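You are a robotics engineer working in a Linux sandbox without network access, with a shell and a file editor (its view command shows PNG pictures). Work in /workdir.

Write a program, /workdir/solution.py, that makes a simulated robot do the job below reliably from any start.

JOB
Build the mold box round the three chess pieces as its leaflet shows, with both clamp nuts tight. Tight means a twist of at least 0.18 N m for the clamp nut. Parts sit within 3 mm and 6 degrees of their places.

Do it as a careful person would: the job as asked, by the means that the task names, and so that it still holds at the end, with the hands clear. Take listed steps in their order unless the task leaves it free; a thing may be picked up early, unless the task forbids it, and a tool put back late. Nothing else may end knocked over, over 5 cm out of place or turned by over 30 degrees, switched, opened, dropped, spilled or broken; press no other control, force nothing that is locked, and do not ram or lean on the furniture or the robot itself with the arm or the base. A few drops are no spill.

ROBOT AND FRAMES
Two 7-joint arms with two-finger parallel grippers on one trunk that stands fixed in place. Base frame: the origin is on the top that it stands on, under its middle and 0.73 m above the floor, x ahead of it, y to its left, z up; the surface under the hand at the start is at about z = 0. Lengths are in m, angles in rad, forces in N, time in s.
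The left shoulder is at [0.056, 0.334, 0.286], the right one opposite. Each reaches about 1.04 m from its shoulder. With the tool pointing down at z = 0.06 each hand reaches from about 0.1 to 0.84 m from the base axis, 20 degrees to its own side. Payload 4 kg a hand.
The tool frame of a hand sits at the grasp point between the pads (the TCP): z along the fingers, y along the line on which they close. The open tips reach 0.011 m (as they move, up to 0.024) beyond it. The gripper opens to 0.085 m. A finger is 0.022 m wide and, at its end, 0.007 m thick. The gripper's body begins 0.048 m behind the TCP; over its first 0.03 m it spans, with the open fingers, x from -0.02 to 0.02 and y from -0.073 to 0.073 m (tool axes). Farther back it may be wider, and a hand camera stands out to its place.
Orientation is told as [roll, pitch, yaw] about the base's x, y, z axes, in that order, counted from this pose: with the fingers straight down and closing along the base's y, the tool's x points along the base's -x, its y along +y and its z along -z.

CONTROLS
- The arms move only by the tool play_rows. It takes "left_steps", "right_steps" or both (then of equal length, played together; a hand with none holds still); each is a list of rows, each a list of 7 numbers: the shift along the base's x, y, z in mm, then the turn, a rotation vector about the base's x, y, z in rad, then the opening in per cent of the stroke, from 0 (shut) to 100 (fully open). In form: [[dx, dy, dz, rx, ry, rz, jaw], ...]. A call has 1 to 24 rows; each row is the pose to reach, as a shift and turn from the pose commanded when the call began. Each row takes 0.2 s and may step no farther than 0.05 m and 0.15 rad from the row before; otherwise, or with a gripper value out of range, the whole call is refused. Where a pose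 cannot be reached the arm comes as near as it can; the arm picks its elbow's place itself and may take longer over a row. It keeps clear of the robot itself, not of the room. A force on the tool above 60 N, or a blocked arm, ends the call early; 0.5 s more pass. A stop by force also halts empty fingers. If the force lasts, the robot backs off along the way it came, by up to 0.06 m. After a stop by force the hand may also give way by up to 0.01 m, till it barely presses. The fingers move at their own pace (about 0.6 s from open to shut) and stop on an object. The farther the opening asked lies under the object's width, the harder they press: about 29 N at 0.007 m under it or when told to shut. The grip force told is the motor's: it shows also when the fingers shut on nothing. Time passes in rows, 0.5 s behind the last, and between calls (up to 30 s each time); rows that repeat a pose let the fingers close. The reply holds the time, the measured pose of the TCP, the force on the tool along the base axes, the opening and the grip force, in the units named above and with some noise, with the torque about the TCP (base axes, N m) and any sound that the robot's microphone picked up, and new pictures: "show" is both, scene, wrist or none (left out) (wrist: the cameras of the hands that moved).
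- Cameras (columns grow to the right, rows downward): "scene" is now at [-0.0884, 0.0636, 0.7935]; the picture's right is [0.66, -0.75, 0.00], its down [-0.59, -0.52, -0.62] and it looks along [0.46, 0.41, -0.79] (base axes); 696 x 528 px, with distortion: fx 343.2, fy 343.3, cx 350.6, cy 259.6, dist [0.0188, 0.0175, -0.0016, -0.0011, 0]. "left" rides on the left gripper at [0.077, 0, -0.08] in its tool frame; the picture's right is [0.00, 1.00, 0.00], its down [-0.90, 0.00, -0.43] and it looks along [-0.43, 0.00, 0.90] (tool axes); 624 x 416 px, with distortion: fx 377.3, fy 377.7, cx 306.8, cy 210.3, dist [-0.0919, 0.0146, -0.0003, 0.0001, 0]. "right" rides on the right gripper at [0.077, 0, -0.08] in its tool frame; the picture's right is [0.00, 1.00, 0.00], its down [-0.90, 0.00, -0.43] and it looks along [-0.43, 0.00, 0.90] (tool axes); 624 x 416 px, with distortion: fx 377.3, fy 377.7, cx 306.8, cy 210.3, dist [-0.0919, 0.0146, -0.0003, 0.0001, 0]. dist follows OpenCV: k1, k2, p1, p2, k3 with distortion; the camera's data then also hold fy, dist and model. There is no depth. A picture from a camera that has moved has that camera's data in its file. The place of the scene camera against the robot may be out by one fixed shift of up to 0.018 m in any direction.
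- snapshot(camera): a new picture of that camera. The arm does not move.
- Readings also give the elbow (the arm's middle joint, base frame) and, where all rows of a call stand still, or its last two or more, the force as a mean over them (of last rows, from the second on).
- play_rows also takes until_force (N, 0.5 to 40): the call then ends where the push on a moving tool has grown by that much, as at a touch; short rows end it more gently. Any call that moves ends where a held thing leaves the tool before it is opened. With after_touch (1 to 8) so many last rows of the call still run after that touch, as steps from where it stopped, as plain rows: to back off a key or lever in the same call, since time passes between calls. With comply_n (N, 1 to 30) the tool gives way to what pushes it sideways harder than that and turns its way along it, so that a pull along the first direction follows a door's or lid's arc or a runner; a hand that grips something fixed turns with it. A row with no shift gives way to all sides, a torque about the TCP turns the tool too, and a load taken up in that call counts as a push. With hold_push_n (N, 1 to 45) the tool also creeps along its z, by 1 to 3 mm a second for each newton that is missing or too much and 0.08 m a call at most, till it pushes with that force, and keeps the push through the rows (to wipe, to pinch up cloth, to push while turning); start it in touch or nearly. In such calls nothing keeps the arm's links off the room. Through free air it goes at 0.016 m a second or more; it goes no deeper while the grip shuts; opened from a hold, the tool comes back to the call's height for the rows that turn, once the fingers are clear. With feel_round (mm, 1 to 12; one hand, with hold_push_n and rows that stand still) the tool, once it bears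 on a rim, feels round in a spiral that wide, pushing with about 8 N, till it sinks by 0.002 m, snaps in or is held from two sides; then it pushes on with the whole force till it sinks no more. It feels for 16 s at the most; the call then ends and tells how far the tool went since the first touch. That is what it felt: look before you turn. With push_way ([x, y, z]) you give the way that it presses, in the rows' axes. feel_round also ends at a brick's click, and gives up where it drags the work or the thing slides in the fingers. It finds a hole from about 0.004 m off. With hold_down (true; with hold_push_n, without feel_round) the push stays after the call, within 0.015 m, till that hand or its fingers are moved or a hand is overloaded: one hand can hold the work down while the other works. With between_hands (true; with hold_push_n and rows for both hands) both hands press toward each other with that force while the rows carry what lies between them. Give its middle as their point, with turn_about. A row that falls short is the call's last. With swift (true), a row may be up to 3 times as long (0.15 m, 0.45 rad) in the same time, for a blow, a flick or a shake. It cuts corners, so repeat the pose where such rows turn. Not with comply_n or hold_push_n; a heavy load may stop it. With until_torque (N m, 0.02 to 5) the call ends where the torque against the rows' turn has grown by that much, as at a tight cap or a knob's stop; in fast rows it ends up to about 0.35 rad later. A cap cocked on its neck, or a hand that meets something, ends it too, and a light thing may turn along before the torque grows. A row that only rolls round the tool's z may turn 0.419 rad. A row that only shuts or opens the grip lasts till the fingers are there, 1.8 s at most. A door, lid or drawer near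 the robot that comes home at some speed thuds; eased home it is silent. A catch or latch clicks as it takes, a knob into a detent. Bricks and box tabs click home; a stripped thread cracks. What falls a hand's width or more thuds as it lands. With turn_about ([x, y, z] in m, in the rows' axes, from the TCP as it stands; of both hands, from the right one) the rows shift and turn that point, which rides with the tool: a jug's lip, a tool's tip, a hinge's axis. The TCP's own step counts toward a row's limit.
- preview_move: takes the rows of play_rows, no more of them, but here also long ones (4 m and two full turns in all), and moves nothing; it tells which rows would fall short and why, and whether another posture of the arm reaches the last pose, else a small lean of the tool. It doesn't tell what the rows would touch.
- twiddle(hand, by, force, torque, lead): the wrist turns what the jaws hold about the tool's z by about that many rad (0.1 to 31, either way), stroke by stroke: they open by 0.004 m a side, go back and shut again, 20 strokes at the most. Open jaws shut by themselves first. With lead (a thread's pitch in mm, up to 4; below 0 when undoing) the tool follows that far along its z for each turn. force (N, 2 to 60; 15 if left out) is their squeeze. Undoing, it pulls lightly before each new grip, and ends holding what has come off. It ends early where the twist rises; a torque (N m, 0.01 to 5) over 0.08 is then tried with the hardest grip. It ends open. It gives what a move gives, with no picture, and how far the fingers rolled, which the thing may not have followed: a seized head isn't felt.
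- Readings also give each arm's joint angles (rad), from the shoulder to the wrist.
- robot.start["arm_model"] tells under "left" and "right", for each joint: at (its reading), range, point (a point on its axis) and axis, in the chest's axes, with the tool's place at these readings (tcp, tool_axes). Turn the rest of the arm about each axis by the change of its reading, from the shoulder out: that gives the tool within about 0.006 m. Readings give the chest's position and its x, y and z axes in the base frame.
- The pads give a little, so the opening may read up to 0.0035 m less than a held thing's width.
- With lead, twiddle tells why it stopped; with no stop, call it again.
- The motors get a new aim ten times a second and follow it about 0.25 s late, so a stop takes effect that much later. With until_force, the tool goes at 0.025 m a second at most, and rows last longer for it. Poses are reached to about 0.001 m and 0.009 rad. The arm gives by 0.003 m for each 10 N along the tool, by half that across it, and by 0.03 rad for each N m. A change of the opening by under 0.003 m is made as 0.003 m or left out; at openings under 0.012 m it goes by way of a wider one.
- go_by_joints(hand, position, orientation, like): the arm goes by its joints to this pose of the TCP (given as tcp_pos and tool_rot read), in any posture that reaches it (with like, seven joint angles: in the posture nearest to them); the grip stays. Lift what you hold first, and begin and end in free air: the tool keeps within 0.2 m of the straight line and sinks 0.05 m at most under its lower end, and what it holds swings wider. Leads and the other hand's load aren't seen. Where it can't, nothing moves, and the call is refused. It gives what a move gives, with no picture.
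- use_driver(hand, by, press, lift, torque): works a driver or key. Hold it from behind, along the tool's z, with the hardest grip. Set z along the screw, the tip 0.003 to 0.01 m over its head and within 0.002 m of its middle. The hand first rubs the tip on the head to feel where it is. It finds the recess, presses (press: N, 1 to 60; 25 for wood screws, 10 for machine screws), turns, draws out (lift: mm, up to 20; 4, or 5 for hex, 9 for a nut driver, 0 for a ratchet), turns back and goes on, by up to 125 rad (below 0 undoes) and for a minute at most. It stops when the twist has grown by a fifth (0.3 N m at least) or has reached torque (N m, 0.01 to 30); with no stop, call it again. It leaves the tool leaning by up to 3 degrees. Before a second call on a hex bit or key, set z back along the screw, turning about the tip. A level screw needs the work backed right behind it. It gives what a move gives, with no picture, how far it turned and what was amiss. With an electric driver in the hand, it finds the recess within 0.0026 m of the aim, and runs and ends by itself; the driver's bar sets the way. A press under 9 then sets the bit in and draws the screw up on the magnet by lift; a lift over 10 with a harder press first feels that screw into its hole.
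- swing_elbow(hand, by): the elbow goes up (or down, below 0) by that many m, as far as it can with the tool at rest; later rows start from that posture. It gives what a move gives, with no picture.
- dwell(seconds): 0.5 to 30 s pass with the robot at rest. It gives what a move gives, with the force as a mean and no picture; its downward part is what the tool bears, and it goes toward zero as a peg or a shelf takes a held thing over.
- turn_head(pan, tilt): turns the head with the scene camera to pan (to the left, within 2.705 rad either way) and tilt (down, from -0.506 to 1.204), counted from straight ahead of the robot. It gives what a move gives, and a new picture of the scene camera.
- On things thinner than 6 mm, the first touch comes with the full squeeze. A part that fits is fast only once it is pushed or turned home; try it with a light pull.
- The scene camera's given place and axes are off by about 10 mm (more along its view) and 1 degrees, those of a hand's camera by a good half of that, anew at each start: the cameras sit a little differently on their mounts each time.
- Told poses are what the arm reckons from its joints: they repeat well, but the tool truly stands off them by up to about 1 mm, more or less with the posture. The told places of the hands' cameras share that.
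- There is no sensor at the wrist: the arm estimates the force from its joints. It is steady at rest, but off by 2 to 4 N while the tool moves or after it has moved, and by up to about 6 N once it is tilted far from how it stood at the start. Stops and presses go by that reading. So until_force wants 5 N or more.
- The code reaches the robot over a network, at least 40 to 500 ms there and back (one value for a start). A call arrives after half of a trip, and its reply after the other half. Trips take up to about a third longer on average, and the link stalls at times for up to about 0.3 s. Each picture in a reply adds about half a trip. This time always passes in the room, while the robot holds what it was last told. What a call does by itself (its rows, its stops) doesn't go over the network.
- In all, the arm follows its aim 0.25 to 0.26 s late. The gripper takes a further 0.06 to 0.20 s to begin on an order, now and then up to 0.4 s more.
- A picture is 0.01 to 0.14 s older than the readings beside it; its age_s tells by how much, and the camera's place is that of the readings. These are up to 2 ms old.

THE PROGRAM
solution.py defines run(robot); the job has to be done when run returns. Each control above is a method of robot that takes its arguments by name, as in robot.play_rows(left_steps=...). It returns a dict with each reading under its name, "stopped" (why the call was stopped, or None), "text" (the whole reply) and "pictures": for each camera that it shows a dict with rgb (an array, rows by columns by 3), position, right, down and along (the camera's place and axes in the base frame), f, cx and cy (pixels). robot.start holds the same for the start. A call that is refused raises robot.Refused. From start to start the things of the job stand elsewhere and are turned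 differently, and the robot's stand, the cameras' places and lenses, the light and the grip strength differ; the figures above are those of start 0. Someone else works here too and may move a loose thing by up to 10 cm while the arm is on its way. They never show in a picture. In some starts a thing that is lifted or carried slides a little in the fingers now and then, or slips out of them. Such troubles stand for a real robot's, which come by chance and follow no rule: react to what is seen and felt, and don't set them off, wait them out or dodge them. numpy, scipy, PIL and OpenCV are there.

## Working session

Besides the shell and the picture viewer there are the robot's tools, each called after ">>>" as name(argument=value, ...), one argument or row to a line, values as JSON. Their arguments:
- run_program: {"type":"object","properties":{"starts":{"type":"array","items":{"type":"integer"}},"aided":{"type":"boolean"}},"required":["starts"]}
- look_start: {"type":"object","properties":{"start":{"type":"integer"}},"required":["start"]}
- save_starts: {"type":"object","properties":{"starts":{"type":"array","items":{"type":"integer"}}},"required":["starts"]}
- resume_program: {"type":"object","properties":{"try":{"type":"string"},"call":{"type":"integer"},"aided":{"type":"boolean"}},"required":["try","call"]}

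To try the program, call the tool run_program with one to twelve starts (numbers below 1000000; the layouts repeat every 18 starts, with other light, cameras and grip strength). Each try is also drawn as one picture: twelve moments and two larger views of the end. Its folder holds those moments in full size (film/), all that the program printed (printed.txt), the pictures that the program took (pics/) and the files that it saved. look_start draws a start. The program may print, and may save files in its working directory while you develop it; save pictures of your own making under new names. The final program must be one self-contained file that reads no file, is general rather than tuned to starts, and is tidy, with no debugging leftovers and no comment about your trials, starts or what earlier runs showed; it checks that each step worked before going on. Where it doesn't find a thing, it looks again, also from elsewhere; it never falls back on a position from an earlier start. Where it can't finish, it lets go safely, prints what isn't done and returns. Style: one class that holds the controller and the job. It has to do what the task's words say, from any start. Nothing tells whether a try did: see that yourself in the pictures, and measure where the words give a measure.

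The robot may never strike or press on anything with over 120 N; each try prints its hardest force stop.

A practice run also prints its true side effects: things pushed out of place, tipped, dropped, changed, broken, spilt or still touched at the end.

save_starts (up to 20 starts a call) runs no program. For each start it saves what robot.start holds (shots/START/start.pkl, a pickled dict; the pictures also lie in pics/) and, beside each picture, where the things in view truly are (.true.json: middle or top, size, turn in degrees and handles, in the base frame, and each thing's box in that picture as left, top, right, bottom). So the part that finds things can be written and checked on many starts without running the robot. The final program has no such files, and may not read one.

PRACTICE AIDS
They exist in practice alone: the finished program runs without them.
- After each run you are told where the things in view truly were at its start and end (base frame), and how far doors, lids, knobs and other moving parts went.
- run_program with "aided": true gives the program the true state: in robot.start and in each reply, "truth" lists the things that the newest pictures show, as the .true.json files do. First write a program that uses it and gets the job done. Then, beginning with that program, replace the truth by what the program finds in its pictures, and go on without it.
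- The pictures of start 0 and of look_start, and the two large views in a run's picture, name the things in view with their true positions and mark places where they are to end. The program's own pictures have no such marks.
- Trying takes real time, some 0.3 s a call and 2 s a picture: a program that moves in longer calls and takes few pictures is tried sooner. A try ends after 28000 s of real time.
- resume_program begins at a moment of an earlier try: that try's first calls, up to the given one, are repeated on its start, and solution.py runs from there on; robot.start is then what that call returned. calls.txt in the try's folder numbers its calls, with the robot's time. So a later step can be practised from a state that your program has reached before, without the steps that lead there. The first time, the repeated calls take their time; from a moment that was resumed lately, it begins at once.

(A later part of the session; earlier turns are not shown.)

```bash
cd /workdir; cat src/50_class.py | head -520
```

```text
# ----------------------------------------------------------------------------
# The job
# ----------------------------------------------------------------------------

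FLIGHT = 0.112          # the least height of the hand and its load on their way, above the studs
HIGH = 0.42             # a height from which the arm may go by its joints, above the leaflets
MOST_LEAN = 1.08        # rad from straight down that the tool may lean
TOUCH = 9               # N that end a careful descent
AWKWARD = 4.5           # the cost of a plan above which a stop on the way is thought of
CRANK_OPENING = 0.036   # m between the pads as they swing round a nut
PITCH = 1.0             # mm a turn, of the studs' thread
SNUG, TIGHT, FIRM = 0.12, 0.18, 0.21    # N m: a nut that bears, the least that will do, and the aim
SETBACKS = 16           # how many steps may go wrong before the job is given up
ROUNDS, TIME_LIMIT = 120, 3600          # the most steps and seconds that it may take


class MoldBoxBuilder:
    """The controller and the job. A step that goes wrong raises RuntimeError and is tried anew."""

    def __init__(self, robot):
        self.robot = robot
        self.readings = dict(robot.start)
        chest = pose_of(robot.start["chest position"], np.array(robot.start["chest axes"]).T)
        self.arms = {hand: arm_of(robot.start["arm_model"][hand], chest) for hand in HANDS}
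        self.trunk, self.feet = trunk_cloud(self.arms.values()), trunk_bodies(self.arms.values())
        self.parked = {hand: self.arm_cloud(hand) for hand in HANDS}
        self.jaws = {hand: STROKE for hand in HANDS}
        self.casts = {camera: [] for camera in HANDS + ("scene",)}
        self.mounts = {}
        self.active = None
        self.load = None
        self.table, self.base = thing_of("table", np.eye(4)), thing_of("base", np.eye(4))
        self.seats = leaflet_seats(self.base)
        self.things, self.overview, self.album = [], [], []
        self.area = np.zeros((0, 2))
        self.last_seen = {}
        self.failed = []
        self.upset = False
        self.clamped = self.tight = False

    # ---- Controller ----

    def call(self, control, **arguments):
        try:
            reply = getattr(self.robot, control)(**arguments)
        except self.robot.Refused as refusal:
            raise RuntimeError(f"{control} was refused: {refusal}") from refusal
        self.readings.update(reply)
        return reply

    def tool(self, hand):
        return pose_of(self.readings[hand + "_tcp_pos"], tool_rotation(*self.readings[hand + "_tool_rot"][::-1]))

    def joints(self, hand):
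        return np.array(self.readings[hand + "_joint angles"])

    def width(self, hand):
        return self.readings[hand + "_gripper_width"]

    def row(self, hand, pose, opening):
        step = step_between(self.tool(hand), pose)
        return np.r_[1000 * step[:3], step[3:], 100 * opening / STROKE].tolist()

    def play(self, hand, poses, **options):
        """Plays one row for each pose; tells whether the hand got to the last."""
        for batch in np.array_split(np.array(poses), (len(poses) + 23) // 24):
            rows = [self.row(hand, pose, self.jaws[hand]) for pose in batch]
            stopped = self.call("play_rows", **{hand + "_steps": rows}, **options)["stopped"]
            if stopped or (np.abs(step_between(self.tool(hand), batch[-1])) > [0.005] * 3 + [0.04] * 3).any():
                return False
        return True

    def follow_path(self, hand, path, stride=0.03):
        return self.play(hand, paced(path, stride, True) + path[-1:])

    def move(self, hand, goal, stride=0.03):
        return self.follow_path(hand, line(self.tool(hand), goal), stride)

    def descend(self, hand, goal, stride=0.005):
        """Goes straight to a pose, or to where the hand or its load first bears on something."""
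        return self.play(hand, paced(line(self.tool(hand), goal), stride, False), until_force=TOUCH)

    def at_height(self, hand, z):
        return shifted(self.tool(hand), UP * (z - self.tool(hand)[2, 3]))

    def set_jaws(self, hand, opening):
        self.jaws[hand] = min(opening, STROKE)
        self.play(hand, [self.tool(hand)] * 2)

    def hand_boxes(self, hand):
        return gripper_boxes(self.load.width if self.load else self.jaws[hand])

    def flight(self):
        return max([FLIGHT] + [height_of(KINDS[part.kind], part.pose)[1] + 0.012 for part in self.things if part.astray])

    def headroom(self, hand, pose):
        """How far the hand and its load are above the height of flight."""
        low = lowest(pose, self.hand_boxes(hand))
        if self.load:
            low = min(low, height_of(KINDS[self.load.kind], pose @ self.load.grip)[0])
        return low - self.flight()

    def rise(self, hand):
        """Takes the hand straight up to the height of flight."""
        short = -self.headroom(hand, self.tool(hand))
        if short > 0.002:
            self.move(hand, shifted(self.tool(hand), UP * short), 0.015)

    def arm_cloud(self, hand):
        tool, elbow = self.tool(hand), self.readings[hand + "_elbow"]
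        wrist = carry(tool, (0, 0, -0.31))
        return np.vstack([rod(self.arms[hand].shoulder, elbow, 0.07), rod(elbow, wrist, 0.06),
                          rod(wrist, carry(tool, (0, 0, -0.08)), 0.11)])

    def cloud(self, hand=None, without=(), above=-1.0):
        """Points on all that a hand could run into while the other one is parked."""
        points = np.vstack([carry(thing.pose, KINDS[thing.kind].cloud) for thing in all_but(self.things, without)]
                           + [self.trunk] + [self.parked[other] for other in HANDS if hand not in (None, other)])
        return points[points[:, 2] > above]

    def forearm_clear(self, hand, joints):
        elbow, wrist = chain(self.arms[hand], joints)[0][[3, 5]]
        return min(elbow[2], wrist[2]) > 0.34 or all(
            distance_to_line(carry(leaflet.pose, KINDS["leaflet"].cloud), elbow, wrist) > 0.062
            for leaflet in self.known("leaflet"))

    def passable(self, hand, path, cloud):
        """Whether the joints can follow a path without turning the arm over, and with all of it in the clear."""
        arm, joints, boxes = self.arms[hand], self.joints(hand), self.hand_boxes(hand)
        least, most_roll = min(slack(arm, joints) - 0.01, 0.05), max(abs(joints[2]) + 0.2, 1.9)
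        for pose in path:
            joints = follow(arm, joints, pose, 6)
            if slack(arm, joints) < least or abs(joints[2]) > most_roll or not self.forearm_clear(hand, joints):
                return False
        poses = path[::2] + path[-1:]
        gaps = [box_gap(pose, boxes, cloud) for pose in poses]
        if self.load:
            gaps = np.minimum(gaps, [box_gap(pose @ self.load.grip, KINDS[self.load.kind].box, cloud) for pose in poses])
        return min(gaps) >= min(0.012, gaps[0] - 0.002, gaps[-1] - 0.002)

    def porch(self, hand, pose, cloud):
        """A pose beside a cramped one, turned alike, where the hand has more room."""
        options = [pose] + [shifted(pose, (*step, 0)) for step in circle(0.08, sides=12)]
        cramped = box_gap(pose, self.hand_boxes(hand), cloud) < 0.03
        return min(options, key=lambda option: self.strain(hand, option, STROKE, cloud)[0]) if cramped else pose

    def find_route(self, hand, goal):
        start, cloud = self.tool(hand), self.cloud(hand, above=FLIGHT - 0.01)
        floor = max(pose[2, 3] - self.headroom(hand, pose) for pose in (start, goal))
        ends = [(start, goal), (self.porch(hand, start, cloud), self.porch(hand, goal, cloud))]
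        for height, extra_turn, (first, last), pivot in product(
                (floor, floor + 0.07, floor + 0.19), (0, 2 * np.pi, -2 * np.pi), ends, (None, self.arms[hand].shoulder)):
            path = line(start, first)[:-1] + route(first, last, height, extra_turn, pivot) + line(last, goal)[1:]
            if self.passable(hand, path, cloud):
                return path
        return None

    def bearing(self, hand, pose):
        """The direction from a shoulder to the wrist, kept off the mast between the arms."""
        bearing = np.arctan2(*(carry(pose, (0, 0, -0.31)) - self.arms[hand].shoulder)[1::-1])
        return max(bearing, -1.2) if hand == "left" else min(bearing, 1.2)

    def resting_pose(self, hand, bearing, radius, yaw):
        return pose_of(self.arms[hand].shoulder * [1, 1, 0] + [radius * np.cos(bearing), radius * np.sin(bearing), HIGH],
                       tool_rotation(yaw))

    def swing(self, hand, bearing, radius):
        """Goes by the joints to an easy posture high up; tells whether the robot found a way."""
        pose = self.resting_pose(hand, bearing, radius, bearing + np.pi)
        try:
            self.call("go_by_joints", hand=hand, position=pose[:3, 3].tolist(), orientation=tool_angles(pose).tolist(),
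                      like=upright_posture(self.arms[hand], pose).tolist())
        except RuntimeError:
            return False
        return True

    def unwind(self, hand, bearing, radius=0.4):
        """Goes high up and from there to an easy posture at a bearing, in short stages if need be."""
        pose = self.tool(hand)
        first = self.bearing(hand, pose)
        if pose[2, 3] < HIGH - 0.02:
            high = self.resting_pose(hand, first, 0.4, tool_angles(pose)[2])
            self.follow_path(hand, self.find_route(hand, high) or route(pose, high, HIGH, 0))
        if self.tool(hand)[2, 3] > HIGH - 0.03 and not self.swing(hand, bearing, radius):
            for stage in np.linspace(first, bearing, int(abs(bearing - first) / 1.2) + 2)[:-1]:
                self.swing(hand, stage, 0.28)
            self.swing(hand, bearing, radius)

    def travel(self, hand, goal):
        """Takes a hand through free air to a pose, with the other hand parked."""
        if self.active not in (None, hand):
            self.park(self.active)
        self.active = hand
        self.rise(hand)
        for _ in range(3):
            self.check_load(hand)
            path = self.find_route(hand, goal)
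            arrived = path is not None and self.follow_path(hand, path, 0.03 if self.load else 0.045)
            self.check_load(hand)
            if arrived:
                if abs(self.joints(hand)[2]) > 0.5:
                    self.call("swing_elbow", hand=hand, by=0.3)
                return
            if path and self.readings["stopped"]:
                met = np.argmin([np.abs(step_between(self.tool(hand), pose)).sum() for pose in path])
                self.follow_path(hand, [self.tool(hand)] + path[met::-1])
                raise RuntimeError(f"the {hand} arm met something on its way")
            self.unwind(hand, self.bearing(hand, goal))
        raise RuntimeError(f"the {hand} hand found no way")

    def park(self, hand):
        self.rise(hand)
        self.unwind(hand, 1.6 if hand == "left" else -1.6, 0.27)
        self.parked[hand], self.active = self.arm_cloud(hand), None

    def strain(self, hand, pose, opening, cloud, least=0.001):
        """How awkward a pose is for the joints and how cramped (infinite where it can't be had), and its posture."""
        joints = upright_posture(self.arms[hand], pose)
        margin = slack(self.arms[hand], joints)
        gap = box_gap(pose, gripper_boxes(opening), cloud) if margin > 0.08 and self.forearm_clear(hand, joints) else 0
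        return 0.08 / margin + 0.004 / gap if gap > least else np.inf, joints

    def effort(self, hand, joints):
        """How far a hand has to go and to turn for a posture."""
        return 0.06 * np.abs(joints - self.joints(hand)).max() + (0.3 if self.active not in (None, hand) else 0)

    # ---- Looking ----

    def look(self, camera, picture=None):
        picture = picture or self.robot.snapshot(camera=camera)["pictures"][camera]
        self.casts[camera].append(colour_cast(picture["rgb"]))
        view = view_of(picture, np.median(self.casts[camera], axis=0))
        view.camera, view.pose = camera, view.told @ self.mounts.get(camera, np.eye(4))
        if camera in HANDS:
            view.fingers, view.yaw = [(finger_mesh(self.width(camera)), self.tool(camera))], tool_angles(self.tool(camera))[2]
        return view

    def look_round(self):
        """Pictures of the whole table from the head."""
        return [self.look("scene", self.call("turn_head", pan=pan, tilt=1.0)["pictures"]["scene"])
                for pan in (0.75, 0.0, -0.75)]

    def bodies(self, *without):
        if self.load:
            self.load.pose = self.tool(self.active) @ self.load.grip
        return [body_of(thing) for thing in all_but(self.things + [self.load], without) if thing] + self.feet

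    def vantages(self, hand, target, distance, unlike, aslant):
        """Poses from which a hand's camera sees a point, best first, from other sides than some earlier views."""
        cloud, found = self.cloud(hand, above=FLIGHT - 0.01), []
        for slant in sorted((0.0, 0.3, -0.3, 0.6, -0.6, 0.9, -0.9), key=lambda slant: abs(slant - aslant)):
            for yaw in np.arange(0.15, 2 * np.pi, np.pi / 8):
                pose = aimed_tool(target, distance * (1 + 0.4 * slant ** 2), yaw, slant)
                pose = shifted(pose, (carry(pose, CAMERA_AT) - target) * max(0, -self.headroom(hand, pose))
                               / (carry(pose, CAMERA_AT) - target)[2])
                cost, joints = self.strain(hand, pose, STROKE, cloud, 0.02)
                camera = carry(pose, CAMERA_AT)
                if cost < np.inf and distance_to_line(cloud, 0.6 * target + 0.4 * camera, camera) > 0.025:
                    cost += sum(np.exp(3 * np.cos(yaw - view.yaw) - 3) for view in unlike)
                    found.append((cost + abs(slant - aslant) + self.effort(hand, joints), pose))
            if len(found) >= 10:
                break
        return sorted(found, key=lambda option: option[0])

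    def look_at(self, target, distance, hands=None, unlike=(), aslant=0.0):
        """A picture of a point from the hand that is best placed for it, or None."""
        options = [(cost, hand, pose) for hand in hands or ([self.active] if self.load else self.mounts)
                   for cost, pose in self.vantages(hand, target, distance, unlike, aslant)[:2]]
        loaded = self.load
        for _, hand, pose in sorted(options, key=lambda option: option[0])[:2]:
            try:
                self.travel(hand, pose)
                return self.look(hand)
            except RuntimeError as trouble:
                if loaded and not self.load:
                    raise
                print(trouble)
        return None

    def looks_at(self, target, distance, count, aslant=0.0, earlier=()):
        """Some earlier pictures of a point, and so many more from other sides."""
        views = list(earlier)
        for _ in range(count):
            view = self.look_at(target, distance, unlike=views, aslant=aslant)
            views += [view] if view else []
        return views

    def fit_holder(self, holder, view, pose, doubt, reaches=(8, 4, 2.5)):
        """Fits the rack by its walls, or the base with its posts and frame; under a held frame, with all its parts."""
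        things = self.riders(holder) or [holder]
        if holder is self.base:
            things = [holder] + [part for part in self.riders(holder)
                                 if self.holds("frame") or part.kind in ("post", "frame")]
        return fit([view], mesh_on(holder.pose, things), pose, doubt, self.bodies(*things), reaches)

    def find_base(self, view):
        """The base's pose as one picture shows it, from afar or with a camera yet to be calibrated."""
        pose = search([view], KINDS["base"], [body_of(leaflet) for leaflet in self.known("leaflet")])[0]
        if np.cos(yaw_of(pose) - yaw_of(self.base.pose)) < 0:
            pose = pose @ flat_pose(0, 0, 0, np.pi)
        results = []
        for yaw in (0,) if any(seat.part for seat in self.seats) else (0, np.pi):
            rough = self.fit_holder(self.base, view, pose @ flat_pose(0, 0, 0, yaw), doubt_of(12, 12, 1, 4), (16, 12, 6))
            results.append(self.fit_holder(self.base, view, rough.pose, doubt_of(5, 5, 2, 2), (6, 3, 2.5)))
        return min(results, key=lambda result: result.miss)

    def calibrate(self):
        """Finds how each hand's camera sits on its mount, from looks at the base from all round."""
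        sightings, self.album = [], []
        for hand in HANDS:
            views = []
            for along in (0.05, -0.05, 0.03, -0.03, 0.0, 0.0):
                view = self.look_at(carry(self.base.pose, (along, 0, 0)), 0.27 + 0.01 * len(views), [hand], views)
                if view is None:
                    break
                views.append(view)
                result = self.find_base(view)
                if result.support > 0.7:
                    self.album.append(view)
                    sightings.append((hand, view.told, inverse(view.pose) @ result.pose))
                    self.base.pose = levelled(result.pose, 0)
                if sum(sighting[0] == hand for sighting in sightings) == 4:
                    break
        if len(sightings) < 3:
            raise RuntimeError("the mold base was not seen well enough")
        self.base.pose, mounts, error = solve_mounts(sightings, self.base.pose)
        if error > 0.002:
            raise RuntimeError("the looks at the mold base don't agree")
        self.mounts = mounts
        for view in self.album:
            view.pose = view.told @ mounts[view.camera]

    def get_bearings(self):
        """Finds the leaflets and the base from the head, then calibrates the hand cameras."""
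        for hand in HANDS:
            self.move(hand, self.at_height(hand, HIGH))
            self.park(hand)
        self.things, self.overview = [], self.look_round()
        for _ in range(4):
            pose, score = search(self.overview, KINDS["leaflet"], self.bodies())
            if score < 0.6:
                break
            result = fit(self.overview, KINDS["leaflet"].mesh, pose, doubt_of(25, 0.5, 0.3, 10), self.bodies(), (16, 10, 6, 3))
            self.things.append(thing_of("leaflet", result.pose))
        self.base.pose, score = search(self.overview, KINDS["base"], self.bodies())
        if score < 0.25:
            raise RuntimeError("the mold base is not in sight")
        self.things.append(self.base)
        self.call("turn_head", pan=float(np.arctan2(*self.base.pose[1::-1, 3])), tilt=1.0)
        self.calibrate()

    def survey(self):
        """Looks over the table round the base till all the kit is found."""
        for name in ("frame", "rack"):
            self.locate(name, self.overview + self.album)
        for view in self.album:
            self.notice(view)
        for target in self.lookouts(self.base.pose[:3, 3])[1:]:
            if not any(self.missing(seat.kind) for seat in self.seats):
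                break
            view = self.look_at(target, 0.42)
            if view:
                self.album.append(view)
                for name in ("frame", "rack"):
                    self.locate(name, [view])
                self.notice(view)
        for leaflet in self.known("leaflet"):
            results = [fit(self.album, KINDS["leaflet"].mesh, leaflet.pose @ flat_pose(*shift), doubt_of(15, 0.5, 0.3, 3),
                           self.bodies(leaflet), (16, 8, 4, 2.5)) for shift in ((0, 0), *circle(0.015, sides=4))]
            best = max(results, key=lambda result: result.support)
            if best.support > 0.35:
                leaflet.pose = best.pose
        standing = [thing for thing in self.things if thing.kind in ("base", "rack", "frame", "post") or (
            thing.kind in PARTS[IVORY] and sum(agreement(view, *body_of(thing))[0] > 0.6 for view in self.album) > 1)]
        self.area = np.vstack([carry(thing.pose, KINDS[thing.kind].mesh.points)[:, :2] for thing in standing])

    def near_kit(self, point):
        return -0.05 < point[0] < 0.8 and np.linalg.norm(point[:2] - self.base.pose[:2, 3]) < KIT_RADIUS

    def lookouts(self, centre):
        """Points of the table round the base to look at, nearest to a centre first."""
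        points = [centre * [1, 1, 0] + [0.2 * i, 0.24 * j, 0] for i, j in product(range(-4, 5), repeat=2)]
        points = [point for point in points if self.near_kit(point)]
        return sorted(points, key=lambda point: np.linalg.norm(point - centre) + (point[0] < 0.02))

    def locate(self, name, views):
        """Finds the rack or the frame, if it is still missing, roughly in some pictures; then measures it."""
        near = self.base.pose[:3, 3]
        pose, score = (None, 0) if self.known(name) else search(views, KINDS[name], self.bodies(), near)
        views = self.looks_at(pose[:3, 3], 0.33, 2) if score > 0.3 else []
        pose, score = search(views, KINDS[name], self.bodies(), near) if views else (None, 0)
        if score > 0.4:
            self.things += (fit_rack if name == "rack" else fit_frame)(views, pose, self.bodies())
        if not self.known("rest"):
            self.things += [thing_of("rest", levelled(frame.pose, 0)) for frame in self.known("frame")]
        self.album += views

    # ---- Keeping track of things ----

    def known(self, kind):
        return [thing for thing in self.things if thing.kind == kind]

    def holds(self, kind):
        return self.load is not None and self.load.kind == kind

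    def loose(self, kind):
        return all_but(self.known(kind), [seat.part for seat in self.seats])

    def riders(self, holder):
        """The parts that sit in the base or in the rack."""
        if holder is self.base:
            return [seat.part for seat in self.seats if seat.part]
        return [wall for name in PARTS[ORANGE] for wall in self.loose(name) if not wall.astray]

    def spare(self, kind):
        return len(self.known(kind)) - sum(seat.kind == kind for seat in self.seats)

    def missing(self, kind):
        return self.spare(kind) < 0

    def forget(self, part):
        self.things, self.last_seen[part.kind] = all_but(self.things, [part]), middle_of(part)

    def review(self, view, colour):
        """Brings the small loose parts of a colour up to date with a picture."""
        names = SMALL_PARTS[colour]
        for part in [part for name in names for part in self.loose(name) if not part.astray]:
            distance = np.linalg.norm(middle_of(part) - view.pose[:3, 3])
            score, seen = agreement(view, *body_of(part), self.bodies(part))
            if seen < 0.7 or (score > 0.8 and distance > 1.1 * part.seen_from) or distance > 0.6:
                continue
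            pixel = project(view, carry(part.pose, KINDS[part.kind].cloud.mean(0)))
            found = recognise(view, pixel, names, part.pose[2, 3], self.bodies(part))
            if found:
                adopt(part, view, *found)
            elif score < 0.5 or (distance < 0.3 and not part.sure):
                self.forget(part)

    def notice(self, view):
        """Reviews the small loose parts in a picture, and takes note of new ones that stand on the table."""
        for colour, names in SMALL_PARTS.items():
            self.review(view, colour)
            for pixel in blobs(view, colour, self.bodies()):
                found = recognise(view, pixel, names, 0.0, self.bodies())
                if found and self.near_kit(found[1][:3, 3]) and all(
                        box_gap(thing.pose, KINDS[thing.kind].box, carry(found[1], [(0, 0, 0.003)])) > 0.006
                        for thing in self.things if thing.kind not in ("leaflet", "frame", "rest")):
                    self.things.append(thing_of(None, np.eye(4)))
                    adopt(self.things[-1], view, *found)

    def seek(self, name):
        """Looks for a part, near where it was last seen, then farther off and from other sides."""
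        colour = next(colour for colour, names in PARTS.items() if name in names)
        centre, views = self.last_seen.get(name, self.base.pose[:3, 3]), []
        for part in [part for other in SMALL_PARTS.get(colour, ()) for part in self.loose(other)]:
            if name in self.last_seen and not part.sure and np.linalg.norm(middle_of(part) - centre) < 0.15:
                self.forget(part)
        for part in [part for other in SMALL_PARTS.get(colour, ()) if self.spare(other) > 0 for part in self.loose(other)]:
            for view in self.looks_at(middle_of(part), 0.22, 1, 0.3):
                self.notice(view)
            if not self.missing(name):
                return
        for distance in (0.38, 0.3):
            tried = []
            for target in [centre * [1, 1, 0]] + self.lookouts(centre):
                view = self.look_at(target, distance, unlike=views[-2:])
                if view is None:
                    continue
                views.append(view)
                if colour in SMALL_PARTS:
                    self.review(view, colour)
                else:
                    self.locate("frame" if name == "frame" else "rack", [view])
                for spot in sorted((on_level(view, pixel, 0.02) for pixel in blobs(view, colour, self.bodies())),
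                                   key=lambda spot: np.linalg.norm(spot - centre)):
                    names = [other for other in PARTS[colour] if self.missing(other)]
                    new = self.near_kit(spot) and all(np.linalg.norm(spot - other) > 0.03 for other in tried)
                    if names and new and len(tried) < 8:
                        tried.append(spot)
                        ends = [on_level(view, project(view, spot), z) for z in (0, 0.08)]
                        self.examine(names, np.linspace(*ends, 64))
                if not any(self.missing(other) for other in PARTS[colour]):
                    return
            if not self.missing(name):
                return
        raise RuntimeError(f"no {name} was found")

    def examine(self, names, spots, part=None):
        """Looks from three sides at what lies near a row of spots, or at a known part, and takes note of it."""
        target = spots[np.abs(spots[:, 2] - 0.02).argmin()]
        distance = 0.2 + 1.2 * max(0, KINDS[names[-1]].half.max() - 0.04)
        colour = next(colour for colour in PARTS if names[0] in PARTS[colour])
        views, guesses = self.looks_at(target, distance, 1, 0.6), []
        if not part and views and shows_nothing(views[0], spots, colour, self.bodies()):
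            return
        views = self.looks_at(target, distance, 2, 0.6, views)
        if part:
            self.forget(part)
            guesses = [part.pose]
        elif colour == ORANGE:
            guesses = [pose_at(slot) for slot in self.stops(names[0], np.eye(3), [])]
        found = len(views) > 1 and make_out(views, names, spots, self.bodies(), guesses)
        if found and all(np.linalg.norm(middle_of(other) - middle_of(thing_of(*found))) > 0.005
                         for name in names for other in self.known(name)):
            self.settle(*found)

    def settle(self, name, pose):
        """Takes note of a part: it is in a free seat, or in the rack, or stands upright, or else it is astray."""
        kind, part = KINDS[name], thing_of(name, pose)
        upright = min((pose @ way for way in kind.turns), key=tilt_of)
        seats = [seat for seat in self.seats if seat.kind == name and seat.part is None
                 and apart(upright, pose_at(seat)) < 0.004
                 and abs(upright[2, 3] - seat.pose[2, 3]) < 0.003 + seat.stop * seat.threaded]
        slots = [slot for rack in self.known("rack") if "wall" in name for slot in rack_places(rack, name, np.eye(3))
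                 if np.abs((inverse(pose_at(slot)) @ upright)[1:3, 3]).max() < 0.003 and apart(upright, pose_at(slot)) < 0.04]
        if tilt_of(upright) < 0.1 and seats:
            seats[0].part, part.pose = part, pose_at(seats[0])
        elif tilt_of(upright) < 0.1 and slots:
```

```bash
cd /workdir; sed -n 520,1030p src/50_class.py
```

```text
        elif tilt_of(upright) < 0.1 and slots:
            part.pose = pose_at(slots[0]) @ flat_pose((inverse(pose_at(slots[0])) @ upright)[0, 3], 0)
        elif name == "frame":
            part.pose = upright
        elif tilt_of(upright) < 0.1 and "wall" not in name:
            part.pose = grounded(kind, levelled(upright))
        else:
            part.astray = part.sure = True
            if len(kind.spins) == ROUND:
                part.pose = pose @ flat_pose(0, 0, 0, np.arctan2(pose[2, 1], pose[2, 0]))
        self.things.append(part)

    def track(self, holder, view, guess=None):
        """Brings the pose of the base or the rack, and of the parts in it, up to date; tells whether it was seen."""
        start = holder.pose if guess is None else guess
        firm = 0.33 if holder is not self.base else 0.25 if self.holds("frame") else 0.45
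        for doubt, count in ((doubt_of(1, 0.4, 0.1, 0.15), 40), (doubt_of(3, 0.4, 0.1, 1.5), 120)):
            result = self.fit_holder(holder, view, start, doubt)
            if result.support > 0.55 and result.firmness > firm and result.count >= count:
                pose = levelled(result.pose, 0)
                for part in self.riders(holder):
                    part.pose = pose @ inverse(holder.pose) @ part.pose
                holder.pose = pose
                return True
        return False

    def watch_base(self, views):
        """Adds a picture of the whole base to some views; the base is searched for if it has been moved."""
        for distance in (0.3, 0.36, 0.42):
            view = self.look_at(self.base.pose[:3, 3], distance, unlike=views)
            if view is not None:
                views.append(view)
                if self.track(self.base, view) or self.track(self.base, view, levelled(self.find_base(view).pose, 0)):
                    return view
        raise RuntimeError("the mold base was not found")

    def sits(self, seat, view):
        """Whether a picture shows a seat's part in place, or None where too little of it is in sight."""
        part, others = seat.part, self.bodies(seat.part)
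        if "wall" in seat.kind:
            return shows_wall(view, part, others)
        result = fit([view], KINDS[seat.kind].face, part.pose, doubt_of(1.5, 0.5, 0.5, 1.5), others, (6, 3, 2.5))
        if result.count < 40:
            return None
        return bool(result.support > 0.45 and apart(result.pose, part.pose) < 0.0025)

    def inspect(self):
        """Looks at the parts on the base; a seat whose part is plainly not in it is free again."""
        seats, views = [seat for seat in self.seats if seat.part], []
        verdicts = [[] for _ in seats]
        for _ in range(3):
            view = self.watch_base(views)
            for seat, said in zip(seats, verdicts):
                said.append(True in said or self.sits(seat, view))
            if all(True in said or False not in said for said in verdicts):
                return
        for seat, said in zip(seats, verdicts):
            if True not in said and said.count(False) >= 2:
                print(f"a {seat.kind} is not in its seat")
                self.forget(seat.part)
                seat.part, self.clamped, self.tight = None, False, False

    # ---- Planning ----

    def hover_over(self, kind, pose, grasp, width):
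        """The tool's pose over a grasp, high enough for the part to clear everything."""
        low = min(lowest(pose @ grasp, gripper_boxes(width)), height_of(kind, pose)[0])
        return shifted(pose @ grasp, UP * (self.flight() - low))

    def handling(self, hand, kind, pose, grasp, width, cloud):
        """The strain of holding a part at a pose in this grasp and of the way up from there, and the posture."""
        opening = min(width + kind.room, STROKE)
        cost, joints = self.strain(hand, pose @ grasp, opening, cloud)
        if cost < np.inf:
            cost = max(cost, self.strain(hand, self.hover_over(kind, pose, grasp, width), opening, cloud)[0])
        return cost, joints

    def mistrust(self, hand, pose):
        """How like a grasp is to those that went wrong."""
        return sum(np.exp(4 * np.trace(pose[:3, :3].T @ other[:3, :3]) - 12) for used, other in self.failed
                   if used == hand and apart(pose, other) < 0.02)

    def plan(self, parts, places, gone=(), enough=0.0, memo=None):
        """The easiest way to take one of the parts to one of the places, or None; a cost under `enough` will do."""
        kind, grasps = KINDS[parts[0].kind], grasps_of(parts[0].kind)
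        ways = [(place, place.pose @ way) for place in places for way in kind.turns]
        ends = [shifted(place.holder.pose @ way, UP * place.stop) for place, way in ways]
        leans = np.array([leans_of(grasps, end, 0, 0.01 if place.threaded else MOST_LEAN, 0.1)
                          for end, (place, _) in zip(ends, ways)])
        picks, clouds, memo, best = [], {}, {} if memo is None else memo, SimpleNamespace(cost=np.inf)

        def arrival(hand, n, k, w):
            key = hand, n, ((ends[w] @ grasps.poses[k]).round(3) + 0.0).tobytes()
            if key not in memo:
                memo[key] = self.handling(hand, kind, ends[w], grasps.poses[k], grasps.widths[k], clouds[hand, n])
            return memo[key]

        for (n, part), hand in product(enumerate(parts), self.mounts):
            floor = height_of(kind, part.pose)[0] if part.astray else 0
            clouds[hand, n] = self.cloud(hand, [part, *gone])
            for twist in [0] if part.astray else kind.twists:
                costs = leans_of(grasps, part.pose, floor, MOST_LEAN, 0.7) + grasps.poor + 4 * abs(twist)
                bounds, twist = costs + leans.min(0) + 0.4, flat_pose(0, 0, 0, twist)
                picks += [(bounds[k], costs[k], hand, n, twist, k) for k in np.flatnonzero(bounds < np.inf)]
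        for bound, cost, hand, n, twist, k in sorted(picks, key=lambda pick: pick[0]):
            if best.cost <= max(bound, enough):
                break
            part, grasp, width = parts[n], grasps.poses[k], grasps.widths[k]
            if enough and all(arrival(hand, n, k, w)[0] == np.inf for w in np.flatnonzero(leans[:, k] < np.inf)):
                continue
            strain, joints = self.handling(hand, kind, part.pose @ twist, grasp, width, clouds[hand, n])
            if strain == np.inf:
                continue
            cost += strain + self.effort(hand, joints) + self.mistrust(hand, part.pose @ twist @ grasp)
            for w in np.argsort(leans[:, k]):
                if cost + leans[w, k] + 0.2 >= best.cost:
                    break
                strain, posture = arrival(hand, n, k, w)
                total = cost + leans[w, k] + strain + (0.04 * np.abs(posture - joints).max() if strain < np.inf else 0)
                if total < best.cost:
                    best = SimpleNamespace(cost=total, hand=hand, part=part, grasp=twist @ grasp, twist=twist,
                                           width=width, place=ways[w][0], way=ways[w][1])
        return best if best.cost < np.inf else None

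    def plan_for(self, parts, seats):
        """A plan to take a part to a seat, or else to a stop from where it can be brought nearer to one."""
        name, goals = parts[0].kind, list(seats)
        plan = self.plan(parts, seats) if "wall" in name or not parts[0].astray else None
        gone, memo = parts if len(parts) == 1 else [], {}
        for stance in KINDS[name].stances if plan is None or plan.cost > AWKWARD else ():
            stops = [stop for stop in self.stops(name, stance, gone)
                     if self.plan([thing_of(name, pose_at(stop), stop.astray)], goals, gone, 9, memo)]
            detour = self.plan(parts, stops) if stops else None
            if detour:
                return detour if plan is None or detour.cost < plan.cost - 2 else plan
            goals += stops
        return plan

    def stops(self, name, stance, gone):
        """Free places where a part can be put down in a stance: a wall on edge in the rack, all else on the table."""
        kind, racks, upright = KINDS[name], self.known("rack"), stance[2, 2] > 0.9
        if "wall" in name and abs(stance[2, 1]) < 0.5:
            places, cloud = [place for rack in racks for place in rack_places(rack, name, stance)], self.cloud(None, gone + racks)
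        else:
            cloud = self.cloud(None, gone)
            yaws = [0] if upright and len(kind.turns) == ROUND else np.arange(6) * np.pi / 3
            places = [place_of(name, self.table, resting(kind, turn((0, 0, yaw)) @ stance, (*spot, 0)), astray=not upright)
                      for spot in self.free_spots(cloud) for yaw in yaws]
        return [place for place in places if box_gap(pose_at(place), kind.box, cloud) > 0.008]

    def free_spots(self, cloud):
        """A few points of the table among the kit's things that have room round them and are easy to reach."""
        grid = np.dstack(np.meshgrid(*map(np.arange, self.area.min(0), self.area.max(0), (0.015, 0.015)))).reshape(-1, 2)
        grid = grid[Delaunay(self.area).find_simplex(grid) >= 0]
        room = KDTree(cloud[cloud[:, 2] < 0.15, :2]).query(grid)[0]
        reach = np.abs([np.linalg.norm(grid - arm.shoulder[:2], axis=1) - 0.45 for arm in self.arms.values()])
        costs, spots = np.where(room > 0.03, reach.min(0) + 0.3 * reach.max(0) - 5 * room.clip(0, 0.08), np.inf), []
        while len(spots) < 6 and costs.min() < np.inf:
            spots.append(grid[costs.argmin()])
            costs[np.linalg.norm(grid - spots[-1], axis=1) < 0.07] = np.inf
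        return spots

    # ---- Handling ----

    def measure(self, part, view):
        """Brings a part's pose up to date from close by; tells whether it is sure."""
        if part.astray:
            part.sure = shows_part(view, part, self.bodies(part))
        elif part.kind == "frame":
            result = fit([view], *body_of(part), doubt_of(4, 2, 3, 3), self.bodies(part), axes=part.pose)
            part.sure = result.support > 0.6
            if part.sure:
                part.pose = grounded(KINDS["frame"], result.pose)
        elif "wall" in part.kind:
            part.sure = self.track(self.known("rack")[0], view)
        self.notice(view)
        part.doubts += not part.sure
        if part.doubts >= 3:
            self.forget(part)
        return part.sure and any(thing is part for thing in self.things)

    def approach(self, seats):
        """Hovers over a part for one of the seats; returns the plan once a close look bears it out, else None."""
        name, kind = seats[0].kind, KINDS[seats[0].kind]
        parts = [part for part in self.loose(name) if part.astray][:1] or self.loose(name)
        plan = self.plan_for(parts, seats)
        if plan is None:
            for part in parts:
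                self.forget(part)
            raise RuntimeError(f"there is no way to take the {name}")
        for _ in range(4):
            part, hand = plan.part, plan.hand
            self.jaws[hand] = min(plan.width + kind.room, STROKE)
            self.failed.append((hand, part.pose @ plan.grasp))
            self.travel(hand, self.hover_over(kind, part.pose, plan.grasp, plan.width))
            if not self.measure(part, self.look(hand)) or part.kind != name:
                return None
            self.failed.pop()
            plan = self.plan([part], seats if any(plan.place is seat for seat in seats) else [plan.place])
            if plan is None:
                return None
            step = step_between(self.tool(hand), self.hover_over(kind, part.pose, plan.grasp, plan.width))
            if plan.hand == hand and np.linalg.norm(step[:3]) < 0.02 and np.linalg.norm(step[3:]) < 0.3:
                return plan
        return None

    def check_load(self, hand):
        if self.load and self.width(hand) < self.load.width - 0.0042:
            name, self.load = self.load.kind, None
            self.last_seen[name] = self.tool(hand)[:3, 3] * [1, 1, 0]
            raise RuntimeError(f"the {name} slipped out of the fingers")

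    def reach_round(self, hand, part, grasp):
        """Lets the open fingers down round a part."""
        goal = part.pose @ grasp
        self.descend(hand, goal)
        if np.linalg.norm(self.tool(hand)[:3, 3] - goal[:3, 3]) > 0.0035:
            raise RuntimeError(f"the fingers did not get round the {part.kind}")

    def grip(self, plan):
        """Comes down between the pads' planes, looks once more and shuts the fingers on a part."""
        hand, part, kind = plan.hand, plan.part, KINDS[plan.part.kind]
        goal = part.pose @ plan.grasp
        way = UP - goal[2, 1] * goal[:3, 1]
        clear = height_of(kind, part.pose)[1] + 0.012 - lowest(goal, gripper_boxes(plan.width))
        self.jaws[hand] = min(plan.width + kind.room, STROKE)
        self.move(hand, self.hover_over(kind, part.pose, plan.grasp, plan.width))
        self.descend(hand, shifted(goal, way * clear / way[2]), 0.01)
        if not shows_part(self.look(hand), part, self.bodies(part)):
            raise RuntimeError(f"the {part.kind} is not where it was")
        self.reach_round(hand, part, plan.grasp)
        self.set_jaws(hand, 0)
        if not -0.0042 < self.width(hand) - plan.width < 0.002:
            raise RuntimeError(f"the fingers did not close on the {part.kind}")

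    def pick(self, plan):
        """Takes a part up. One that can't be taken is forgotten, so that it is looked for anew."""
        hand, part = plan.hand, plan.part
        self.failed.append((hand, part.pose @ plan.grasp))
        try:
            self.grip(plan)
        finally:
            self.forget(part)
        self.failed.pop()
        part.pose = part.pose @ plan.twist
        holder, depth = self.table, 0.0
        if "wall" in part.kind and not part.astray:
            holder, depth = self.known("rack")[0], (RACK_TOP - RACK_FLOOR) / 1000
        part.home = place_of(part.kind, holder, inverse(holder.pose) @ part.pose, depth, astray=part.astray)
        part.grip = part.taken = inverse(self.tool(hand)) @ part.pose
        self.load, part.width = part, plan.width
        self.rise(hand)
        self.check_load(hand)

    def feel_grip(self, hand, view):
        """Brings the load's pose in the fingers up to date; it is taken to have slid only where that is plain."""
        part, tool = self.load, self.tool(hand)
        face, others, pads = face_of(part), self.bodies(part), tool @ pose_of((0, 0, 0.018))
        result = fit([view], face, tool @ part.taken, np.array([1.5, 0.8, 0.4, 2, 3, 2]) / 1000, others, axes=tool)
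        if part.width > 0.01 and result.miss > 0.3:
            slid = min((fit([view], face, pads @ nudge([0, 0, slide, 0, swing, 0]) @ inverse(pads) @ tool @ part.taken,
                            np.array([2, 0.8, 3, 4, 80, 4]) / 1000, others, (10, 5, 2.5), pads)
                        for slide, swing in product((0.002, 0.007, 0.012), (0, -0.14, 0.14))), key=lambda fitted: fitted.miss)
            if slid.count >= 60 and slid.support > 0.5 and slid.miss < result.miss - 0.11:
                result = slid
                part.grip = part.taken = inverse(tool) @ slid.pose
        if result.support > 0.5 and result.firmness > 0.4:
            part.grip = inverse(tool) @ result.pose
        return result

    def insert(self, hand, place, way):
        """Lets the load down into a seat or a slot, from right above it."""
        part, holder, high, unslid = self.load, place.holder, self.tool(hand)[2, 3], self.load.grip

        def goal(height, aside=0.0):
            across = pose_at(place)[:3, 1] * aside
            return shifted(holder.pose @ way, UP * height + across) @ inverse(part.grip)

        def seated():
            self.check_load(hand)
            short, run = self.tool(hand)[2, 3] - goal(place.stop)[2, 3], place.depth - place.stop
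            return short < min(run / 2, max(0.005, run / 4))

        for aside in (0, 0, 0) if holder is self.base else (0, 0.0015, -0.0015, 0.003, -0.003):
            for height in (place.depth + 0.012, place.depth + 0.004):
                view = self.look(hand)
                if not self.track(holder, view) and holder is self.base and height > place.depth + 0.01:
                    self.watch_base([])
                    self.travel(hand, shifted(goal(0), UP * (high - goal(0)[2, 3])))
                    view = self.look(hand)
                    self.track(holder, view)
                self.feel_grip(hand, view)
                self.descend(hand, goal(height, aside), 0.01)
                self.check_load(hand)
            slide = max(0, (self.tool(hand) @ (unslid - part.grip))[2, 3])
            self.descend(hand, goal(place.stop - 0.0015 - slide, aside), 0.003)
            if not seated() and holder is self.base:
                self.play(hand, [self.tool(hand)] * 2, hold_push_n=TOUCH, feel_round=3, push_way=[0, 0, -1])
                self.descend(hand, self.at_height(hand, goal(place.stop - 0.0015)[2, 3]), 0.003)
            if seated():
                return
            self.move(hand, self.at_height(hand, high), 0.012)
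            self.check_load(hand)
        raise RuntimeError(f"the {part.kind} did not go into its place")

    def lower(self, hand, goal):
        """Lets the load down to a pose of the tool, or till it bears on something."""
        if self.descend(hand, shifted(goal, UP * 0.02), 0.01):
            self.descend(hand, shifted(goal, UP * -0.0015), 0.003)
        self.check_load(hand)

    def release(self, hand, pose):
        part, self.load = self.load, None
        part.pose, part.sure, part.seen_from, part.doubts = pose, False, np.inf, 0
        self.things.append(part)
        self.set_jaws(hand, part.width + KINDS[part.kind].room * 0.7)

    def deliver(self, hand, place, way):
        """Carries the load to a place and lets go of it there. One that was astray is to be looked over."""
        part, pose = self.load, place.holder.pose @ way
        self.travel(hand, self.hover_over(KINDS[part.kind], pose, inverse(part.grip), part.width))
        if place.depth:
            self.insert(hand, place, way)
        else:
            self.lower(hand, pose @ inverse(part.grip))
        if place.threaded:
            self.roll(hand, 0.5 * np.sign(self.joints(hand)[6] or 1), hold_push_n=6)
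        self.release(hand, pose_at(place))
        if place.holder is self.base:
            place.part = part
        part.astray = place.astray or (part.astray and place.holder is not self.base)

    def press_home(self, hand, seat):
        """Follows a wall that was let go in its grooves with the tips of the shut fingers, down to its full depth."""
        self.rise(hand)
        self.set_jaws(hand, 0)
        goal = shifted(self.tool(hand), UP * (WALL_TOP / 1000 - 0.001 - lowest(self.tool(hand), gripper_boxes(0))))
        self.descend(hand, goal, 0.01)
        if self.tool(hand)[2, 3] > goal[2, 3] + 0.003:
            seat.part.astray, seat.part = True, None
            raise RuntimeError(f"the {seat.kind} did not go all the way down")

    def let_go(self):
        """Frees the working hand. A part that is still in it goes back, or at least down where the hand is."""
        hand = self.active
        try:
            if self.load:
                self.deliver(hand, self.load.home, self.load.home.pose)
        except RuntimeError as trouble:
            print(trouble)
        if self.load:
            part = self.load
            self.lower(hand, shifted(self.tool(hand), -UP * (self.headroom(hand, self.tool(hand)) + self.flight())))
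            self.release(hand, self.tool(hand) @ part.grip)
            part.astray = True
        if hand:
            if self.jaws[hand] == 0:
                self.set_jaws(hand, self.width(hand) + 0.014)
            self.rise(hand)

    # ---- The clamp nuts ----

    def roll(self, hand, angle, **options):
        tool, count = self.tool(hand), int(abs(angle) / 0.3) + 1
        self.play(hand, [tool @ flat_pose(0, 0, 0, angle * (k + 1) / count) for k in range(count)], **options)

    def twiddle(self, hand, turns, torque):
        """Turns the nut between the fingers by so many turns, or till it takes a torque; tells whether it did."""
        left, way = 2 * np.pi * abs(turns), np.sign(turns)
        for _ in range(int(abs(turns)) + 2):
            reply = self.call("twiddle", hand=hand, by=float(way * min(left, 12.5)), force=25,
                              torque=torque, lead=float(way * PITCH))
            self.jaws[hand], left = self.width(hand), left - abs(reply["fingers rolled"])
            if reply["stopped"] and "twist" not in reply["stopped"]:
                raise RuntimeError(f"the nut could not be turned: {reply['stopped']}")
            if reply["stopped"] or left < 0.3:
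                break
        return bool(reply["stopped"])

    def take_nut(self, seat):
        """Brings open fingers round a nut on its stud; returns the hand."""
        kind = KINDS["nut"]
        plan = self.plan([seat.part], [seat])
        if not plan:
            raise RuntimeError("there is no way to the nut")
        self.jaws[plan.hand] = plan.width + 0.012
        for _ in range(3):
            self.travel(plan.hand, self.hover_over(kind, seat.part.pose, plan.grasp, plan.width))
            if self.track(self.base, self.look(plan.hand)):
                self.move(plan.hand, shifted(seat.part.pose @ plan.grasp, UP * 0.022))
                self.reach_round(plan.hand, seat.part, plan.grasp)
                return plan.hand
            self.watch_base([])
        raise RuntimeError("the mold box could not be made out over the nut")

    def screw_down(self, seat):
        """Turns a nut till it bears on the frame; returns the hand, whose open fingers are still round it."""
        hand = self.take_nut(seat)
        if not self.twiddle(hand, 9, SNUG):
            raise RuntimeError("the nut does not come down on the frame")
        return hand

    def crank(self, hand):
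        """One firm stroke on a nut. Pads that shut while the wrist is already rolling slip less on it."""
        self.set_jaws(hand, CRANK_OPENING)
        self.roll(hand, -0.5)
        start = self.tool(hand)
        rows = [self.row(hand, start @ flat_pose(0, 0, 0, angle), opening)
                for angle, opening in ((0.25, CRANK_OPENING), (0.5, 0), (0.75, 0), (1.0, 0))]
        self.call("play_rows", **{hand + "_steps": rows})
        self.set_jaws(hand, CRANK_OPENING)
        self.roll(hand, -0.5)

    def tighten(self, seat):
        """Tightens a nut; tells whether it was felt to take the twist that counts as tight."""
        hand = self.screw_down(seat)
        tight = self.twiddle(hand, 0.08, FIRM)
        for _ in range(4):
            if not tight:
                for _ in range(3):
                    self.crank(hand)
                tight = self.twiddle(hand, 0.04, TIGHT)
        self.rise(hand)
        return tight

    def clamp(self):
        """Tightens the nuts in turn; a single one would lever the frame up over the nearer wall."""
        first, second = self.seats[-2:]
        hand = self.screw_down(second)
        self.twiddle(hand, -0.4, SNUG)
        self.rise(hand)
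        self.tight = all([self.tighten(seat) for seat in (first, second, first)][1:])
        self.clamped = True

    # ---- The steps ----

    def fill(self, seats):
        """Brings a part to one of the seats, which are all of one kind, or one stop nearer to them."""
        plan = self.approach(seats)
        if plan is None:
            return
        hand, place = plan.hand, plan.place
        self.pick(plan)
        self.deliver(hand, place, plan.way)
        if place.threaded:
            self.twiddle(hand, 5, SNUG)
        elif place.stop:
            self.press_home(hand, place)
        self.rise(hand)
        if place.part:
            view = self.look(hand)
            if not (self.track(self.base, view) and self.sits(place, view)) or any(
                    self.sits(seat, view) is False for seat in all_but(self.seats, [place]) if seat.part):
                self.inspect()

    def advance(self):
        """Does the next thing that the job needs; tells whether there was one."""
        free = [seat for seat in self.seats if seat.part is None]
        unsure = [part for part in self.things if part.astray and not part.sure]
        if not self.mounts:
            self.get_bearings()
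        elif not len(self.area):
            self.survey()
        elif self.upset:
            self.let_go()
            self.inspect()
        elif unsure:
            self.examine([unsure[0].kind], np.tile(middle_of(unsure[0]), (64, 1)), unsure[0])
        elif free and self.missing(free[0].kind):
            self.seek(free[0].kind)
        elif free:
            self.fill([seat for seat in free if seat.kind == free[0].kind])
        elif not self.clamped:
            self.clamp()
            self.inspect()
        else:
            return False
        self.upset = False
        return True

    def run(self):
        troubles = []
        for _ in range(ROUNDS):
            try:
                if self.readings["t"] > TIME_LIMIT or not self.advance():
                    break
            except (RuntimeError, ValueError, cv2.error) as trouble:
                print(trouble)
                troubles.append(str(trouble))
                self.upset = True
                if len(troubles) >= SETBACKS or troubles[-4:] == 4 * troubles[-1:]:
                    break
        try:
            self.let_go()
            if self.active:
                self.park(self.active)
        except RuntimeError as trouble:
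            print(trouble)
        undone = [f"a {seat.kind} is not in place" for seat in self.seats if seat.part is None]
        undone += [] if self.tight else ["the clamp nuts were not felt to be tight"]
        print("Not done: " + "; ".join(undone) if undone else "The mold box is built and clamped.")


def run(robot):
    MoldBoxBuilder(robot).run()
```

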